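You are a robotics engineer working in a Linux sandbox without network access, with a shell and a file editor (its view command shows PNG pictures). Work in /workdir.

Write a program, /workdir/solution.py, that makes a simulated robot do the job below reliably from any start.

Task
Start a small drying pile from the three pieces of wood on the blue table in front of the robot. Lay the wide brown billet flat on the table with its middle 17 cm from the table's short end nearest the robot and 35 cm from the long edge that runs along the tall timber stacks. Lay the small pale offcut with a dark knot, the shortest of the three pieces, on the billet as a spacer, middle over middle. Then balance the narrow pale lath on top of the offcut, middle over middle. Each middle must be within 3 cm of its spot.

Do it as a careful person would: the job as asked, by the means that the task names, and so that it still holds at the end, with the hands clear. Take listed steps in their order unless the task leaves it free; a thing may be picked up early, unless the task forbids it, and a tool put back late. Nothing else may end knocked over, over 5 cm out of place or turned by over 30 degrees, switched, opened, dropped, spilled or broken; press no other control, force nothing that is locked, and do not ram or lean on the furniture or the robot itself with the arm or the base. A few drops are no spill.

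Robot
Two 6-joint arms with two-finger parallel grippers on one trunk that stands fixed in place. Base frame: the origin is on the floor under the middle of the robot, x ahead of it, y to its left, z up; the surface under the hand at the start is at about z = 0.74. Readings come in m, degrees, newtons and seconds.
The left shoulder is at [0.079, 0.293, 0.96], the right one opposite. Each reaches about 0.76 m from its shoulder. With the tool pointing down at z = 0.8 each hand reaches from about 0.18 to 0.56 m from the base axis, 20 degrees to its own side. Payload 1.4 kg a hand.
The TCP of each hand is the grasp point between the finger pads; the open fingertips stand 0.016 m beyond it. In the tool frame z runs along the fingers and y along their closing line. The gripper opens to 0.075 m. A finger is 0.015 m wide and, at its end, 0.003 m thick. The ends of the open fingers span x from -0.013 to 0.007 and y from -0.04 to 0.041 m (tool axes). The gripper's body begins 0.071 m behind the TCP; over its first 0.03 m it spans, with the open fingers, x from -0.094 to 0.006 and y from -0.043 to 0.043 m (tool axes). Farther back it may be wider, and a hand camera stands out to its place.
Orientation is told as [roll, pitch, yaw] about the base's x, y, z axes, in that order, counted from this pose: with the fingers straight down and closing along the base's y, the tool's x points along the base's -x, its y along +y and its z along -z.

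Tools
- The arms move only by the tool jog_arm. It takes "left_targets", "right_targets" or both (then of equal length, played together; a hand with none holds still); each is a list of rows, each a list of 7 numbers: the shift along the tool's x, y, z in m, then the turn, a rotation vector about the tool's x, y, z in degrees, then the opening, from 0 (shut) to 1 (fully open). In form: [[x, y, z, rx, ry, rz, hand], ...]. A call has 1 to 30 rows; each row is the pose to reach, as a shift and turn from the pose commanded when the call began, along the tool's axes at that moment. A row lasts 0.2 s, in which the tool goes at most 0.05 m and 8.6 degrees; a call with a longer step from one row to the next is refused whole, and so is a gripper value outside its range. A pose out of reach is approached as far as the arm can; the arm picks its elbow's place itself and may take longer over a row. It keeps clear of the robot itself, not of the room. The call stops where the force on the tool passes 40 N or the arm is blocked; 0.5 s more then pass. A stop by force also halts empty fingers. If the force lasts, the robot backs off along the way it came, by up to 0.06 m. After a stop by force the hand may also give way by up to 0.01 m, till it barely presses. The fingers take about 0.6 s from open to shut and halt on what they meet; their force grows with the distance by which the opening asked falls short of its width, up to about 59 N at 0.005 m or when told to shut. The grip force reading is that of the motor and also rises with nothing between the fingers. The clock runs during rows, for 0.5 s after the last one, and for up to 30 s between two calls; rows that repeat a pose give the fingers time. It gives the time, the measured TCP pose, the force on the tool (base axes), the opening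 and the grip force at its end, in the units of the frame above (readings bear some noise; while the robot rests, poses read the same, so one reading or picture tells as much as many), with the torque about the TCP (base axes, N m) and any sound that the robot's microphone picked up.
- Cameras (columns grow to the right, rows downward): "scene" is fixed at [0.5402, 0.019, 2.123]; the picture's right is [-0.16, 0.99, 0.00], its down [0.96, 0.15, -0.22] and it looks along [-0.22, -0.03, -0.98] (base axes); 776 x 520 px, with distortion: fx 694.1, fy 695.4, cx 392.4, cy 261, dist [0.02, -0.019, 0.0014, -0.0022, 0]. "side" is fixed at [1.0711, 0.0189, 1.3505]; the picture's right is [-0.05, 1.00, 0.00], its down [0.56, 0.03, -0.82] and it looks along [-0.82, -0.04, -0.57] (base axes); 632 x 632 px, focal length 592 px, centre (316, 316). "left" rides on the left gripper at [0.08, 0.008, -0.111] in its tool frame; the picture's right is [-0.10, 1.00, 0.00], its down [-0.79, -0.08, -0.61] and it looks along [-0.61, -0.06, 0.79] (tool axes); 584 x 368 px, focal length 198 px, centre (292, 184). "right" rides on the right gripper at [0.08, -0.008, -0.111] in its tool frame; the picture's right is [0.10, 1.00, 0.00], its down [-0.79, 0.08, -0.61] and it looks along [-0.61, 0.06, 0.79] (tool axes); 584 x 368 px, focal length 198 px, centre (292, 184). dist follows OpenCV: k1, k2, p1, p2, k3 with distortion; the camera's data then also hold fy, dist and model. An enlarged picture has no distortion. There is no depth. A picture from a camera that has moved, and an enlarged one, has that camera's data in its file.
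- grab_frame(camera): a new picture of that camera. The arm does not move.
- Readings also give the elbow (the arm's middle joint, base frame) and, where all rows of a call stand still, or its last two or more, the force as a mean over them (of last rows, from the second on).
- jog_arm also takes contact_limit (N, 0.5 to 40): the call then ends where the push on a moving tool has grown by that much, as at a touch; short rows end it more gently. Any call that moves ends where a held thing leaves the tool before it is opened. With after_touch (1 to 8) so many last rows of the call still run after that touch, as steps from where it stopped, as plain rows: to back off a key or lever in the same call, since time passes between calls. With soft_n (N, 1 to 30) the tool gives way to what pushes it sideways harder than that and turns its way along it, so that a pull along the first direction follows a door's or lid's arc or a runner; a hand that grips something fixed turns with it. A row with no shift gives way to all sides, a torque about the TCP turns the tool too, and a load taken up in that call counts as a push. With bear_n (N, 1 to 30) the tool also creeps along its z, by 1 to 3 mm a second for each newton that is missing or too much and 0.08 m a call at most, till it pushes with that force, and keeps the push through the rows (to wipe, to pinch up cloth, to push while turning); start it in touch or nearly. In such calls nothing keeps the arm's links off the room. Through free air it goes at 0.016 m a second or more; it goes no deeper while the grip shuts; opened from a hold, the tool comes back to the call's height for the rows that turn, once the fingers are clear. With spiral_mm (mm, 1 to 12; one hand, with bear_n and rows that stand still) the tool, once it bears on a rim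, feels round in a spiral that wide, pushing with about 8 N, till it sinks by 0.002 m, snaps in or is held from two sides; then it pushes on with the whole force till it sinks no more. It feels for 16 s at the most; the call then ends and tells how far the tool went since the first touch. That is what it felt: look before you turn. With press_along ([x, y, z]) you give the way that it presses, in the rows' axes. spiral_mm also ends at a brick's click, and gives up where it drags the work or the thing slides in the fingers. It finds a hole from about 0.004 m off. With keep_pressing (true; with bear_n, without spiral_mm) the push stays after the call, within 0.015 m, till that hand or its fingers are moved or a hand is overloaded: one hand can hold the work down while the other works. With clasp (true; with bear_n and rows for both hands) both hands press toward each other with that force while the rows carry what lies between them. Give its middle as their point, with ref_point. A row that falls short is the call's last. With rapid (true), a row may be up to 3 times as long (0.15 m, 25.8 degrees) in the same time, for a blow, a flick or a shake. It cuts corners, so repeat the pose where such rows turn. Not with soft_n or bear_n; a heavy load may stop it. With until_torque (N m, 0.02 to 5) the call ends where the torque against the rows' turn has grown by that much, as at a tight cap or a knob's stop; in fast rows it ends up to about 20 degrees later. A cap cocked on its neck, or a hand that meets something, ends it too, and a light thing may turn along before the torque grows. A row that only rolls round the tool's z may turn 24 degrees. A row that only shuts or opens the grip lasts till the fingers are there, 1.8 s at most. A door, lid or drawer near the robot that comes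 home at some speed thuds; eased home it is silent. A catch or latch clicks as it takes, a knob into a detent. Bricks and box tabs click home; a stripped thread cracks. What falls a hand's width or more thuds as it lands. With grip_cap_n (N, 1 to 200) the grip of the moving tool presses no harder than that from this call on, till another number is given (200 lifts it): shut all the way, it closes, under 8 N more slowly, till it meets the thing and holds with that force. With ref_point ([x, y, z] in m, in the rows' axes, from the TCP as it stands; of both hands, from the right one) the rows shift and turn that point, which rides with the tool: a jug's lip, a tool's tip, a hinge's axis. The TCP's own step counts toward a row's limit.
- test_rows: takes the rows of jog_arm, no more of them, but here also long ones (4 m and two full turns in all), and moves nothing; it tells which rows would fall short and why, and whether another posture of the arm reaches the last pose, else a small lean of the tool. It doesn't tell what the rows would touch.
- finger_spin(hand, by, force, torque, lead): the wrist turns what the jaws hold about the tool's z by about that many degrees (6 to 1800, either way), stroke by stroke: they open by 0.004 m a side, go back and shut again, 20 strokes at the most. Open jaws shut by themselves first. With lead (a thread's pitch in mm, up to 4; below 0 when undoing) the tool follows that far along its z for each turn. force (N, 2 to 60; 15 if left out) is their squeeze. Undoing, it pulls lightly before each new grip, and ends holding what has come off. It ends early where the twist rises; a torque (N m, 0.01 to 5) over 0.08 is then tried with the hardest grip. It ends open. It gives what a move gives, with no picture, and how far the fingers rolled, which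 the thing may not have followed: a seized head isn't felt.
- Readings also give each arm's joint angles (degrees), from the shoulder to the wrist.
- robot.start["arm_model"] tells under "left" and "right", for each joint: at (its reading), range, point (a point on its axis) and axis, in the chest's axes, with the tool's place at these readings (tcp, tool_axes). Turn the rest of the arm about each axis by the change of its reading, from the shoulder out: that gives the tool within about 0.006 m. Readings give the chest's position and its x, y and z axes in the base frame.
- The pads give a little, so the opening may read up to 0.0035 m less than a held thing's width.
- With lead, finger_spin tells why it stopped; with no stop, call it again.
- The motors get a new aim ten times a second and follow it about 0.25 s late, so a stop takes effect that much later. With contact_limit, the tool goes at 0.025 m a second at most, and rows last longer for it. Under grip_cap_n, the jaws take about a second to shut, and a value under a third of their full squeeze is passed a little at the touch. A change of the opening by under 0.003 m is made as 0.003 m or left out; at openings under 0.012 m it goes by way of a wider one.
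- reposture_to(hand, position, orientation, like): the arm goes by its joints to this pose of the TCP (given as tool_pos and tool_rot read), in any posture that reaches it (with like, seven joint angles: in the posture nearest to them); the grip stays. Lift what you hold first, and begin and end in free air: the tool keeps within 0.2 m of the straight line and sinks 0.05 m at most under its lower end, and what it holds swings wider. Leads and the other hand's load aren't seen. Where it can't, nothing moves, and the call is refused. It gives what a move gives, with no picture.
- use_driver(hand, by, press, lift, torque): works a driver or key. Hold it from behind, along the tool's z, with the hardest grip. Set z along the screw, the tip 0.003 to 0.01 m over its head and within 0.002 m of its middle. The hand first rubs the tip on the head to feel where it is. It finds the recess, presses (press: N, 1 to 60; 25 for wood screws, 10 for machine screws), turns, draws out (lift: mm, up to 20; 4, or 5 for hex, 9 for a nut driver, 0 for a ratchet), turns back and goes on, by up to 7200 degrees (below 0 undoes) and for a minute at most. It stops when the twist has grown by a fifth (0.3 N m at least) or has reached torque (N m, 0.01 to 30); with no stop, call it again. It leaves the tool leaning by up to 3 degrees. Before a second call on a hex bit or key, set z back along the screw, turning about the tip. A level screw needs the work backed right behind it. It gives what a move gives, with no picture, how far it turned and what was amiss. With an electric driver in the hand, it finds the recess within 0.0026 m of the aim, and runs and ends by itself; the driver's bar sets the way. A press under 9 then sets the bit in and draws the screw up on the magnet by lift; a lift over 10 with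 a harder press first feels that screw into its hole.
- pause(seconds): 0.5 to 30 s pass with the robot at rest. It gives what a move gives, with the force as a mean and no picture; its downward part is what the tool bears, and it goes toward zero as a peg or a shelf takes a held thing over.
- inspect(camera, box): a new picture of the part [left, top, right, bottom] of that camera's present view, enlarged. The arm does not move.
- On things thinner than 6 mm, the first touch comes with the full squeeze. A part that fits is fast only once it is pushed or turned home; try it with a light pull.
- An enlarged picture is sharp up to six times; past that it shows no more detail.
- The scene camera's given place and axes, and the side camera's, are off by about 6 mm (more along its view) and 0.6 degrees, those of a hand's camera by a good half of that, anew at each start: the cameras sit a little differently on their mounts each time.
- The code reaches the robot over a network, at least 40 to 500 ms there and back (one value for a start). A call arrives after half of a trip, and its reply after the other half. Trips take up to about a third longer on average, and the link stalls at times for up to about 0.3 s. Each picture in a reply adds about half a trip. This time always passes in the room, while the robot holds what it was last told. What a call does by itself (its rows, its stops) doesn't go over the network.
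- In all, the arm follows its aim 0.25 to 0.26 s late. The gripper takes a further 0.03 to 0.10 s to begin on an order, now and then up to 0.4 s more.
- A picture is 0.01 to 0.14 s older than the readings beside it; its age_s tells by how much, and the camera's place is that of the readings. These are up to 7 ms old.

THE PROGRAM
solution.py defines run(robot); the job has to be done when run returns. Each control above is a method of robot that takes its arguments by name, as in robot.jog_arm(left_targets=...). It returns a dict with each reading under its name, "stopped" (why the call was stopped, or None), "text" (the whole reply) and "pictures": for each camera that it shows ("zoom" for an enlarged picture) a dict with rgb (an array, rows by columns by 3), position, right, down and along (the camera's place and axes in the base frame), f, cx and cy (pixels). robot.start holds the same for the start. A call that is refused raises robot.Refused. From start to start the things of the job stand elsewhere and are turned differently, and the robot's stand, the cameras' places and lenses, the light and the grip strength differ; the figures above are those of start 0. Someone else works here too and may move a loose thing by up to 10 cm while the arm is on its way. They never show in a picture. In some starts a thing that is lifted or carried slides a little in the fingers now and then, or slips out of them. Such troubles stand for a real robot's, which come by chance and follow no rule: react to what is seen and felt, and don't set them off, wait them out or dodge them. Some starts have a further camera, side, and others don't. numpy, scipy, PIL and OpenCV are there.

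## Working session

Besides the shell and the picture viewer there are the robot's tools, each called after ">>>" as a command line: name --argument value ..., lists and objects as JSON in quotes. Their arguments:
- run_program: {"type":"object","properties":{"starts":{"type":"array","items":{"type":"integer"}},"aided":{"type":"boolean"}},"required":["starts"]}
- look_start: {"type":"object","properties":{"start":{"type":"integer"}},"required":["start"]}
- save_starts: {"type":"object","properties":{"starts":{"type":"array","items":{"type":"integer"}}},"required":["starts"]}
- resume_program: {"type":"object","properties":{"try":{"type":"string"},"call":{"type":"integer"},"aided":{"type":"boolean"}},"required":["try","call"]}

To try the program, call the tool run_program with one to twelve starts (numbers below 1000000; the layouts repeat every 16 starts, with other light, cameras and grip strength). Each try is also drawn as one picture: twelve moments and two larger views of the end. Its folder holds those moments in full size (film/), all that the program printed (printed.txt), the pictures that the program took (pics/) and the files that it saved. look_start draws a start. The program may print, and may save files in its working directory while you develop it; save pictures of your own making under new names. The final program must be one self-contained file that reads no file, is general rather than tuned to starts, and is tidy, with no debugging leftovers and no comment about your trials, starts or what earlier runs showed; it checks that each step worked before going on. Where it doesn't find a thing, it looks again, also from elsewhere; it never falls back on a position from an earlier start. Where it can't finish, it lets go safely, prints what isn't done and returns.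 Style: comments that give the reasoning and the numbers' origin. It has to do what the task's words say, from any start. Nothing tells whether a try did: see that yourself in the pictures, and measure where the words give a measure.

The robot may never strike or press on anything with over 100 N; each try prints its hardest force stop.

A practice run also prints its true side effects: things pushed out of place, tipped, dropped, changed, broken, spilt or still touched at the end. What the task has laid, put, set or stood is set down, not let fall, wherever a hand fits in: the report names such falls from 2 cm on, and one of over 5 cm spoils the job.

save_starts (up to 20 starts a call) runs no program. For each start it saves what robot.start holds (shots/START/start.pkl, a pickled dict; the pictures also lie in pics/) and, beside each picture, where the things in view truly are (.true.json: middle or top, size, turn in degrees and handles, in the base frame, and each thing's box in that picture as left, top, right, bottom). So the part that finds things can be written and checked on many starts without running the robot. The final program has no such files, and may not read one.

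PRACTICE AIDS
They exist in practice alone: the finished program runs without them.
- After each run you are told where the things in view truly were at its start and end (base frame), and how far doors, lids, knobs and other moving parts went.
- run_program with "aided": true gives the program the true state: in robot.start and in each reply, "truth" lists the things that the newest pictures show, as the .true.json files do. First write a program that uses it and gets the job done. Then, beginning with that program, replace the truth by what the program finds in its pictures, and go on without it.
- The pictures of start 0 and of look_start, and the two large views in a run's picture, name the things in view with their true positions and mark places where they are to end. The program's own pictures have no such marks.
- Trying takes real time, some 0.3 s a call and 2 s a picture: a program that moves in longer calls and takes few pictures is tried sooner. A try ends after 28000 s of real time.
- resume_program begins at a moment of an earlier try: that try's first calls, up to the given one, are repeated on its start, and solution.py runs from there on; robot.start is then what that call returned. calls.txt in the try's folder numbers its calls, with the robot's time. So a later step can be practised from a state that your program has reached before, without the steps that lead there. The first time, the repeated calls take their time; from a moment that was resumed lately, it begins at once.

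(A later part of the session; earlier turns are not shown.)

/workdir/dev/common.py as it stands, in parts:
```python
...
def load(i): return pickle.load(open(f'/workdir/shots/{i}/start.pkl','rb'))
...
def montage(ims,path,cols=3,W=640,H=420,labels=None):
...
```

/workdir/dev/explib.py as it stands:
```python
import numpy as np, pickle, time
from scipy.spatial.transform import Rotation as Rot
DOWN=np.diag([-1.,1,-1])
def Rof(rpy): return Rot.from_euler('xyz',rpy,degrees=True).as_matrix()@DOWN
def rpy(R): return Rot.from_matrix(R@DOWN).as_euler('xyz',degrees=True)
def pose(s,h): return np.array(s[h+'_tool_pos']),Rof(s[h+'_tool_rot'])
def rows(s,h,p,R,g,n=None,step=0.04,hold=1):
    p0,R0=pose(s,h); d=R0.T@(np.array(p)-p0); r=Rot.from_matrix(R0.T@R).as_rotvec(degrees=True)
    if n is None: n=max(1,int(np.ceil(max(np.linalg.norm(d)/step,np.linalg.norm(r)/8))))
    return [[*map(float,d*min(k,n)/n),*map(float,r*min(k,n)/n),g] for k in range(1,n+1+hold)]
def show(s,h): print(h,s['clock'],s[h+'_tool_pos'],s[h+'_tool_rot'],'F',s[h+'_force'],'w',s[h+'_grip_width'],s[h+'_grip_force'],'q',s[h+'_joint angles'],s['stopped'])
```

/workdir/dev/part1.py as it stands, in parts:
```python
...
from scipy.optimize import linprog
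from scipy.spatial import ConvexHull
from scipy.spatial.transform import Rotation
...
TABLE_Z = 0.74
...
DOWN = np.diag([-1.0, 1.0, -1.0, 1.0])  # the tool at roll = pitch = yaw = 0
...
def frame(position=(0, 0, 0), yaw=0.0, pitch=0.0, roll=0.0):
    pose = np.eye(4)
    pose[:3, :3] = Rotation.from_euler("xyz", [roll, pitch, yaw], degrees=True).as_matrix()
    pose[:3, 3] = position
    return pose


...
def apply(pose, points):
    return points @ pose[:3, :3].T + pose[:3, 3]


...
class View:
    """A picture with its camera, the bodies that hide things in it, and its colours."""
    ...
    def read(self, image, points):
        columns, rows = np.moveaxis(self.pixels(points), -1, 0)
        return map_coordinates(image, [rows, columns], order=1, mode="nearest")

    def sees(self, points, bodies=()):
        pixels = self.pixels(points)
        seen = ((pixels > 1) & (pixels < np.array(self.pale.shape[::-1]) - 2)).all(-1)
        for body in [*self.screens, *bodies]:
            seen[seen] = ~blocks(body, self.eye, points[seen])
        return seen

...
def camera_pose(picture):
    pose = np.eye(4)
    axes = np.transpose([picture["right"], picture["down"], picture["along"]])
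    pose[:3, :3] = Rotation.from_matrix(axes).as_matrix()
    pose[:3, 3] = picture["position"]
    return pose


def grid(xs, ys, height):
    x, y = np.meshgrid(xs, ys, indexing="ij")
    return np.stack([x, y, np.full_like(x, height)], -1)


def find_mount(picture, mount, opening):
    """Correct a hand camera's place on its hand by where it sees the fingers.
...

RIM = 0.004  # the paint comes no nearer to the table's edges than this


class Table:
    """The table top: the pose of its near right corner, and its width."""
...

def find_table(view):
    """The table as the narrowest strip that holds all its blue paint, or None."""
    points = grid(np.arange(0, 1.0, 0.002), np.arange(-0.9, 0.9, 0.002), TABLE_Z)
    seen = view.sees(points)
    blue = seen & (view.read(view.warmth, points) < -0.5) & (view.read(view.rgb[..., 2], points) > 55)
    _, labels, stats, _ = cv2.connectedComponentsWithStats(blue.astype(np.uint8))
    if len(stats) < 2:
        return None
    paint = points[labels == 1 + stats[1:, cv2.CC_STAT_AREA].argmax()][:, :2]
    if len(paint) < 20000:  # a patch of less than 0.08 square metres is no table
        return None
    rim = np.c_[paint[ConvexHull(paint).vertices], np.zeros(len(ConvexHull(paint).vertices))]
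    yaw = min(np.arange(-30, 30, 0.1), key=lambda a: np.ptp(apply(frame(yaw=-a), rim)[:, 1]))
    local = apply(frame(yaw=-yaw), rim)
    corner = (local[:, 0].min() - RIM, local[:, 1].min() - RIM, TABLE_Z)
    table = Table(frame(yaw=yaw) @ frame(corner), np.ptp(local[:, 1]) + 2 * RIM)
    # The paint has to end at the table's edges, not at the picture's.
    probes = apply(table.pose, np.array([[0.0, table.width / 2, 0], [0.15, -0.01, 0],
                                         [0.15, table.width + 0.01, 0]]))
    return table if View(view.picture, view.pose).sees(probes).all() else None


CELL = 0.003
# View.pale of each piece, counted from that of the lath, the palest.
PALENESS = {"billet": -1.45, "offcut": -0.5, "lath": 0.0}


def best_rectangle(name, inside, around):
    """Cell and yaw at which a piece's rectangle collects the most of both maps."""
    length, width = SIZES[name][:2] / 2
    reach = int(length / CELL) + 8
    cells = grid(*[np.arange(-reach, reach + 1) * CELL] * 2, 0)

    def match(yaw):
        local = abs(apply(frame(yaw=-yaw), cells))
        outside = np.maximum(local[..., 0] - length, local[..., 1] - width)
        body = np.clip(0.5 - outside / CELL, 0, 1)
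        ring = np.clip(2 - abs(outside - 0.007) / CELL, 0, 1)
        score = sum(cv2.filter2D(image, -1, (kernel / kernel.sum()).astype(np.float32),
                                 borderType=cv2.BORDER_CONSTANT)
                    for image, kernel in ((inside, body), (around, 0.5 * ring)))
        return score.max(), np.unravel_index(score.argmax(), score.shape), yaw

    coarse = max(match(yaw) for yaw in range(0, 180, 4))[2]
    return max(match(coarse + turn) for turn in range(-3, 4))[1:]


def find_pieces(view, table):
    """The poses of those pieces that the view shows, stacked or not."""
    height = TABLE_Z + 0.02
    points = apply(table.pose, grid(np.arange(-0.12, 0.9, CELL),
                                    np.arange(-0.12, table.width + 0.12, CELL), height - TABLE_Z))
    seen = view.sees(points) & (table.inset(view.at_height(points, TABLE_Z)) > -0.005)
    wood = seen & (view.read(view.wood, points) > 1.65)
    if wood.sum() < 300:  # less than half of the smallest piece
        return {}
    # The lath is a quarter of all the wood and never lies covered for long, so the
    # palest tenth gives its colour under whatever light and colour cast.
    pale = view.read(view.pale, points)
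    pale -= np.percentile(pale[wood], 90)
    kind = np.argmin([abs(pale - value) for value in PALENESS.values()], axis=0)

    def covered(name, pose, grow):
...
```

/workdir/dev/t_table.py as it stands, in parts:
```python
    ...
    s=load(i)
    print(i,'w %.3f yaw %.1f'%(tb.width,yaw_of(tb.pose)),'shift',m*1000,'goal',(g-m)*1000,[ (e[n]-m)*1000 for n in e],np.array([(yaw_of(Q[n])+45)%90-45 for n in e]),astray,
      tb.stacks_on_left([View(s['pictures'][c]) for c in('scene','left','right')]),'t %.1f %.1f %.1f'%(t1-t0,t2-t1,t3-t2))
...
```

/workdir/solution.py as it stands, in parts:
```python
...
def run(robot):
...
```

```bash
cd /workdir/dev; cat > t_tab2.py <<'EOF'
from common import *
exec(open('part1.py').read())
np.set_printoptions(precision=1,suppress=True,linewidth=170)
ims=[]
for i in (0,1,8,9):
    L=pickle.load(open(f'/workdir/runs/007_start{i}/log.pkl','rb'))
    v=View(L[0][3]['pictures']['scene']); tb=find_table(v)
    pts=apply(tb.pose,grid(np.arange(-.06,.75,.002),np.arange(-.06,tb.width+.06,.002),0))
    im=np.stack([v.read(v.rgb[...,c],pts) for c in range(3)],-1).astype(np.uint8).copy()
    im[~v.sees(pts)]=0
    ims.append(im)
montage(ims,'/workdir/pics/o.png',cols=2,W=600,H=600)
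EOF
python3 t_tab2.py; python3 t_table.py | grep -v '^  '
```

```text
0 w 0.682 yaw 0.0 shift [-1.5 -4.8] goal [1.5 6.8] [array([-0.1, -0.4]), array([0.2, 0.2]), array([-0.1,  0.2])] [-0.1 -0.7  0.1] set() False t 0.5 9.6 0.1
1 w 0.684 yaw -1.2 shift [14.  9.] goal [-6.6  5.7] [array([-1.1, -0.7]), array([-2. ,  1.2]), array([ 3. , -0.5])] [0.8 0.4 0.6] set() False t 0.3 9.4 0.1
3 w 0.680 yaw -0.6 shift [-0.3  7.2] goal [ 6.1 10.9] [array([-0.3, -0.1]), array([ 1.3, -0.4]), array([-1. ,  0.5])] [ 0.1  0.3 -0.1] set() False t 0.3 9.0 0.1
6 w 0.682 yaw 0.0 shift [ 7.3 11.3] goal [2.7 6.7] [array([-0.4, -0. ]), array([0.9, 0.8]), array([-0.5, -0.8])] [-0.1 -0.3 -0.3] set() False t 0.3 9.2 0.1
8 w 0.684 yaw 0.0 shift [-12.   -2.4] goal [2.  6.4] [array([-0.4, -0.6]), array([-1.1,  0.6]), array([ 1.5, -0.1])] [0. 0. 0.] set() False t 0.4 9.3 0.1
9 w 0.687 yaw -0.2 shift [-2.5  7.4] goal [3.4 5.4] [array([-0.5, -0.6]), array([0.4, 1.2]), array([ 0.1, -0.6])] [-0.  -0.2  0. ] set() False t 0.3 8.9 0.1
10 w 0.687 yaw 1.0 shift [11.2 12.1] goal [2.4 7.8] [array([-1.7, -1.2]), array([-3.4,  2.3]), array([ 5.1, -1.1])] [0.8 0.9 0.6] set() False t 0.5 9.3 0.1
11 w 0.688 yaw 0.4 shift [ 5.6 -9.4] goal [4.  3.7] [array([-1.2, -0.2]), array([-2.9,  1.9]), array([ 4.1, -1.7])] [0.5 0.4 0.6] set() False t 0.5 11.1 0.1
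12 w 0.676 yaw 0.2 shift [-6.4  0.6] goal [ 7.2 11.3] [array([ 0.7, -0.3]), array([-1.1, -3.7]), array([0.4, 4. ])] [0.2 1.2 0.3] set() False t 0.4 11.3 0.1
13 w 0.686 yaw 0.0 shift [-17.6   1.5] goal [1.6 2.5] [array([-1.5, -1.6]), array([-0.,  3.]), array([ 1.5, -1.4])] [-0.1  0.1  0.1] set() False t 0.3 11.4 0.1
14 w 0.679 yaw 0.4 shift [ 3.1 -0.4] goal [2.6 9.3] [array([-0.5, -0.4]), array([-0.5, -0.1]), array([1. , 0.5])] [ 0.2 -0.5 -0. ] set() False t 0.6 9.6 0.1
15 w 0.688 yaw -0.8 shift [-0.2  0.7] goal [-2.2  5.6] [array([-0.6,  0.9]), array([1.4, 0.7]), array([-0.8, -1.6])] [-0.3 -0.6 -0.1] set() False t 0.4 10.0 0.1
```

View /workdir/pics/o.png

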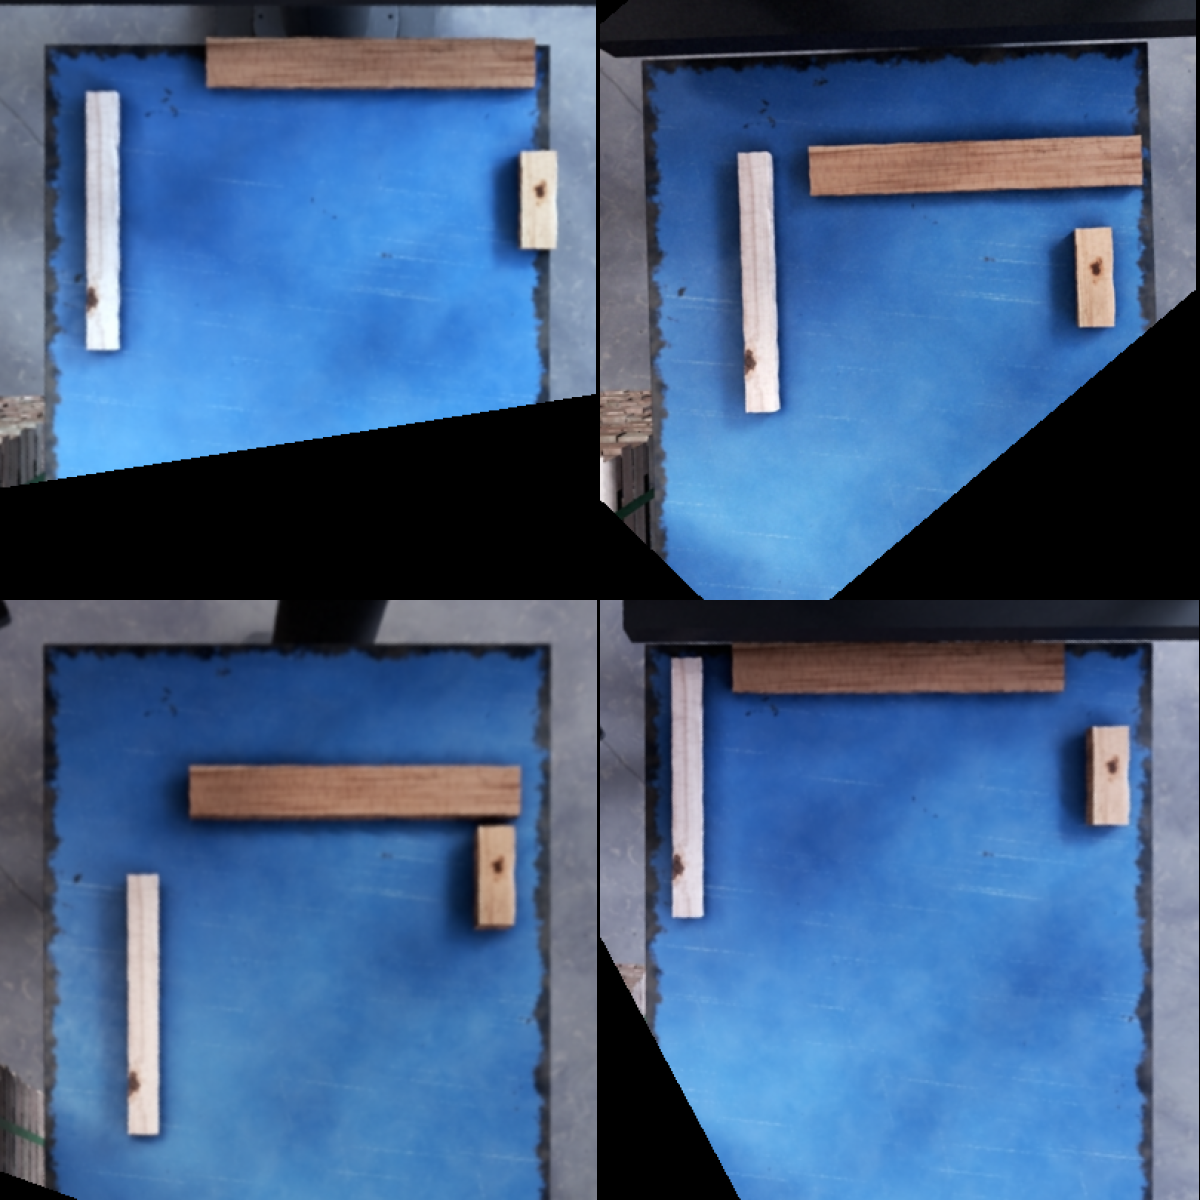

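```bash
cd /workdir/dev; python3 - <<'EOF'
s=open('part1.py').read()
a=s.index('def find_table(view):'); b=s.index('CELL = 0.003')
s=s[:a]+'''def find_table(view):
    """The table round the largest patch of blue paint, or None."""
    points = grid(np.arange(0, 1.0, 0.002), np.arange(-0.9, 0.9, 0.002), TABLE_Z)
    blue = view.sees(points) & (view.read(view.warmth, points) < -0.5)
    blue &= view.read(view.rgb[..., 2], points) > 55  # black has no colour to speak of
    _, labels, stats, _ = cv2.connectedComponentsWithStats(blue.astype(np.uint8))
    areas = stats[1:, cv2.CC_STAT_AREA]
    if areas.max(initial=0) < 20000:  # a patch of less than 0.08 square metres is no table
        return None
    paint = points[labels == 1 + areas.argmax()]
    paint = paint[ConvexHull(paint[:, :2]).vertices]
    brightness = np.log(view.rgb.mean(-1) + 8)

    def edge(axes, line, outward):
        # The paint is chipped off a dark rim up to 3 cm wide.  The table ends at
        # the straight line beyond it where the lighter floor begins.
        offsets = np.arange(-0.005, 0.03, 0.001)
        inner, outer = (apply(axes, line.reshape(-1, 3) + np.outer(offsets + side, outward)[:, None])
                        for side in (-0.003, 0.003))
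        rise = np.maximum(view.read(brightness, outer) - view.read(brightness, inner), 0)
        contrast = (rise * view.sees(outer)).sum(1)
        return contrast.max(), offsets[contrast.argmax()]

    def outline(yaw):
        axes = frame(yaw=yaw)
        local = apply(inv(axes), paint)
        (near, right, _), (far, left, _) = local.min(0), local.max(0)
        along, across = np.arange(near, far, 0.005), np.arange(right, left, 0.005)
        contrasts, (to_near, to_right, to_left) = zip(
            edge(axes, grid([near], across, TABLE_Z), (-1, 0, 0)),
            edge(axes, grid(along, [right], TABLE_Z), (0, -1, 0)),
            edge(axes, grid(along, [left], TABLE_Z), (0, 1, 0)))
        table = Table(axes @ frame((near - to_near, right - to_right, TABLE_Z)),
                      left - right + to_left + to_right)
        return sum(contrasts), min(contrasts), table

    rough = min(range(-30, 31), key=lambda yaw: np.ptp(apply(frame(yaw=-yaw), paint)[:, 1]))
    _, faintest, table = max((outline(rough + turn) for turn in np.arange(-4, 4, 0.2)),
                             key=lambda result: result[0])
    find_table.faintest = faintest
    return table if faintest > 5 else None  # every edge has to show for some 5 cm


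'''+s[b:]
s=s.replace('''RIM = 0.004  # the paint comes no nearer to the table's edges than this


''','')
s=s.replace("CELL = 0.003","CELL = 0.004")
s=s.replace("if wood.sum() < 300:  # less than half of the smallest piece","if wood.sum() < 180:  # less than half of the smallest piece")
s=s.replace('''    coarse = max(match(yaw) for yaw in range(0, 180, 4))[2]
    return max(match(coarse + turn) for turn in range(-3, 4))[1:]''','''    coarse = max(match(yaw) for yaw in range(0, 180, 5))[2]
    return max(match(coarse + turn) for turn in range(-3, 4))[1:]''')
s=s.replace('''    cells = grid(*[np.arange(-reach, reach + 1) * CELL] * 2, 0)

    def match(yaw):
        local = abs(apply(frame(yaw=-yaw), cells))
        outside = np.maximum(local[..., 0] - length, local[..., 1] - width)
''','''    x, y = np.mgrid[-reach:reach + 1, -reach:reach + 1] * CELL

    def match(yaw):
        cos, sin = np.cos(np.radians(yaw)), np.sin(np.radians(yaw))
        outside = np.maximum(abs(cos * x + sin * y) - length, abs(cos * y - sin * x) - width)
''')
open('part1.py','w').write(s)
EOF
sed -i "s/tb.width,yaw_of(tb.pose)),/tb.width,yaw_of(tb.pose)),'faint %.0f'%find_table.faintest,/" t_table.py; python3 t_table.py | grep -v '^  ' | sed 's/array//g'
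```

```text
0 w 0.682 yaw 0.0 faint 49 shift [-1.3 -4.8] goal [1.3 5.8] [([-0.4, -0.3]), ([0.3, 0. ]), ([0.1, 0.3])] [-0.   0.   0.1] set() False t 1.5 5.6 0.1
1 w 0.685 yaw 0.8 faint 64 shift [14.   8.9] goal [1.4 4.8] [([-1.1, -0.8]), ([-2.3,  1.3]), ([ 3.4, -0.5])] [0.8 0.4 0.5] set() False t 0.8 6.5 0.1
3 w 0.680 yaw 0.0 faint 55 shift [0.5 7.1] goal [1.5 7.9] [([-1.1,  0.3]), ([ 3.2, -0.9]), ([-2.1,  0.6])] [ 0.1 -1.5 -0.1] set() False t 1.1 6.4 0.1
6 w 0.682 yaw -0.2 faint 76 shift [ 7.2 11.3] goal [2.6 6.5] [([-0.9,  0. ]), ([1.2, 0.8]), ([-0.3, -0.8])] [-0.2 -1.5 -0.3] set() False t 0.5 5.7 0.1
8 w 0.684 yaw 0.0 faint 80 shift [-12.2  -2.4] goal [1.2 4.4] [([-0.2, -0.6]), ([-0.8,  0.8]), ([ 1. , -0.2])] [ 0.  -0.4  0. ] set() False t 0.8 6.1 0.1
9 w 0.684 yaw 0.0 faint 75 shift [-2.3  7.5] goal [2.3 5.5] [([-0.6, -0.6]), ([0.5, 1.3]), ([ 0.1, -0.6])] [-0.  -0.7 -0. ] set() False t 0.5 6.4 0.1
10 w 0.688 yaw 0.8 faint 27 shift [11.4 11.9] goal [-0.9  3.7] [([-1.8, -1.8]), ([-3.6,  2.6]), ([ 5.3, -0.8])] [0.8 0.1 0.5] set() False t 0.5 6.2 0.1
11 w 0.687 yaw 0.6 faint 101 shift [  5.2 -10.2] goal [-0.8  3.6] [([-1.7, -1.9]), ([-2.4,  2.9]), ([ 4.1, -1. ])] [ 0.6 -0.2  0.6] set() False t 0.7 6.0 0.1
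12 w 0.677 yaw 0.4 faint 65 shift [-6.5  0.5] goal [2.1 8.1] [([ 0.6, -0.1]), ([-1.3, -3.9]), ([0.7, 4.1])] [0.1 2.  0.4] set() False t 0.6 6.3 0.1
13 w 0.687 yaw -0.2 faint 53 shift [-17.4   1.4] goal [-0.8  2.6] [([-1.7, -1.6]), ([0. , 2.8]), ([ 1.7, -1.2])] [-0.1 -0.7 -0. ] set() False t 0.9 5.9 0.1
14 w 0.683 yaw 0.2 faint 60 shift [ 2.9 -0.7] goal [1.2 5.1] [([-0.5, -0.6]), ([-0.5, -0. ]), ([1. , 0.6])] [0.1 0.2 0. ] set() False t 0.6 6.6 0.1
15 w 0.686 yaw -0.4 faint 51 shift [-0.1  0.7] goal [-1.1  4. ] [([-0.7,  1. ]), ([1.4, 0.6]), ([-0.7, -1.6])] [-0.3  0.6 -0.2] set() False t 0.8 6.2 0.1
```

```bash
cd /workdir/dev; cat > t_prof.py <<'EOF'
from common import *
import cProfile,pstats
exec(open('part1.py').read())
L=pickle.load(open(f'/workdir/runs/007_start0/log.pkl','rb'))
v=View(L[0][3]['pictures']['scene']); tb=find_table(v)
cProfile.run('find_pieces(v,tb)','/tmp/p'); pstats.Stats('/tmp/p').sort_stats('tottime').print_stats(5)
EOF
python3 t_prof.py | tail -12
```

```text
   Ordered by: internal time
   List reduced from 251 to 5 due to restriction <5>

   ncalls  tottime  percall  cumtime  percall filename:lineno(function)
      258    5.326    0.021    5.326    0.021 {filter2D}
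      129    0.025    0.000    5.407    0.042 <string>:341(match)
      129    0.023    0.000    5.367    0.042 {built-in method builtins.sum}
      561    0.023    0.000    0.023    0.000 {method 'reduce' of 'numpy.ufunc' objects}
       29    0.019    0.001    0.019    0.001 <string>:94(apply)
```

```bash
cd /workdir/dev; python3 - <<'EOF'
s=open('part1.py').read()
s=s.replace('''        score = sum(cv2.filter2D(image, -1, (kernel / kernel.sum()).astype(np.float32),
                                 borderType=cv2.BORDER_CONSTANT)
                    for image, kernel in ((inside, body), (around, 0.5 * ring)))
''','''        score = sum(fftconvolve(image, (kernel / kernel.sum()).astype(np.float32), "same")
                    for image, kernel in ((inside, body), (around, ring)))
''').replace("from scipy.spatial import ConvexHull","from scipy.signal import fftconvolve\nfrom scipy.spatial import ConvexHull")
open('part1.py','w').write(s)
EOF
python3 t_table.py | grep -v '^  ' | sed 's/array//g' | cut -c1-200 | head -4
cat > t_mount.py <<'EOF'
from common import *
from explib import Rof
import time
exec(open('part1.py').read())
np.set_printoptions(precision=1,suppress=True,linewidth=170)
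def tool(s,h): return frame(s[h+'_tool_pos'],*s[h+'_tool_rot'][::-1])@DOWN
A={'left':[],'right':[]}
for i in range(40):
    s=load(i); out=[]
    for h in A:
        p=s['pictures'][h]; m=inv(tool(s,h))@camera_pose(p); t=time.time()
        d=(find_mount(p,m,s[h+'_grip_width'])-m)[:3,3]*1000; A[h].append(d); out.append(d)
        if i<16 and i not in (2,4,5,7):
            L=pickle.load(open(f'/workdir/runs/007_start{i}/log.pkl','rb'))
            _,_,st,a=L[1 if h=='left' else 2]
            out.append((find_mount(a['pictures'][h],m,st[h+'_grip_width'])-m)[:3,3]*1000)
    if i<16: print(i,*out,'%.1f'%(time.time()-t))
for h in A: print(h,np.mean(A[h],0),np.std(A[h],0))
EOF
python3 t_mount.py
```

```text
0 w 0.682 yaw 0.0 faint 49 shift [-1.3 -4.8] goal [1.3 5.8] [([-0.4, -0.3]), ([0.3, 0. ]), ([0.1, 0.3])] [-0.   0.   0.1] set() False t 1.4 0.8 0.1
1 w 0.685 yaw 0.8 faint 64 shift [14.   8.9] goal [1.4 4.8] [([-1.1, -0.8]), ([-2.3,  1.3]), ([ 3.4, -0.5])] [0.8 0.4 0.5] set() False t 0.7 0.7 0.1
3 w 0.680 yaw 0.0 faint 55 shift [0.5 7.1] goal [1.5 7.9] [([-1.1,  0.3]), ([ 3.2, -0.9]), ([-2.1,  0.6])] [ 0.1 -1.5 -0.1] set() False t 0.5 0.7 0.1
6 w 0.682 yaw -0.2 faint 76 shift [ 7.2 11.3] goal [2.6 6.5] [([-0.9,  0. ]), ([1.2, 0.8]), ([-0.3, -0.8])] [-0.2 -1.5 -0.3] set() False t 0.5 0.6 0.1
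0 [5.8 2.5 2.5] [5.5 2.5 2.5] [-0.8 -3.5  6.3] [-1.  -3.2  6.5] 1.2
1 [-0.5  3.   3.5] [-0.8  3.   3.3] [-2.3 -1.5  1.8] [-2.3 -1.5  1.5] 1.0
2 [ 4.8  4.2 -2.3] [-1.3  3.3  4.5] 0.5
3 [ 1.3 -0.3  6. ] [ 1.  -0.5  5.8] [-1.3 -0.5  3. ] [-1.3 -0.5  2.8] 0.9
4 [ 3.  -3.8  2.8] [-0.8  2.   3. ] 0.5
5 [4.  0.3 3.8] [-0.3  4.   3.8] 0.5
6 [-2.8  6.5  9. ] [-3.   6.5  8.8] [-3.   0.7 -2. ] [-3.3  0.7 -2.5] 1.0
7 [ 1.5 -2.3  4.8] [-4.5  2.3  3.3] 0.8
8 [-1.8 -1.3  1. ] [-2.  -1.3  1.3] [ 1.  -2.   2.3] [ 1.  -2.   2.3] 1.5
9 [ 4.  -3.8  2.8] [ 3.8 -3.8  2.5] [6.  1.  2.3] [5.8 1.  2.3] 1.3
10 [ 2.3 -1.3  2. ] [ 1.8 -1.3  1.3] [-1.5  3.  -4. ] [-1.8  3.  -4. ] 1.3
11 [ 2.5 -3.3  0. ] [ 2.3 -3.3 -0.8] [-4.8 -3.2 -0.3] [-5.  -3.2  0. ] 1.2
12 [ 5.5 -4.8  4.8] [ 5.3 -4.5  4.5] [-5.5  0.8  8. ] [-5.5  0.8  8. ] 1.0
13 [ 2.  -1.3  1.3] [ 1.8 -1.3  0.8] [2.3 0.3 1.8] [1.8 0.3 3.3] 1.0
14 [ 0.5 -2.8  1.8] [ 0.3 -2.8  1.8] [-1.5 -3.2  3.8] [-1.8 -3.2  3.8] 1.0
15 [ 3.8 -0.3  3.3] [ 3.8 -0.3  2.5] [-1.5 -1.   1.8] [-1.5 -1.   1.5] 0.9
left [ 1.3 -0.7  4.1] [2.8 2.5 2.8]
right [0.4 0.1 2.8] [3.2 2.4 2.8]
```

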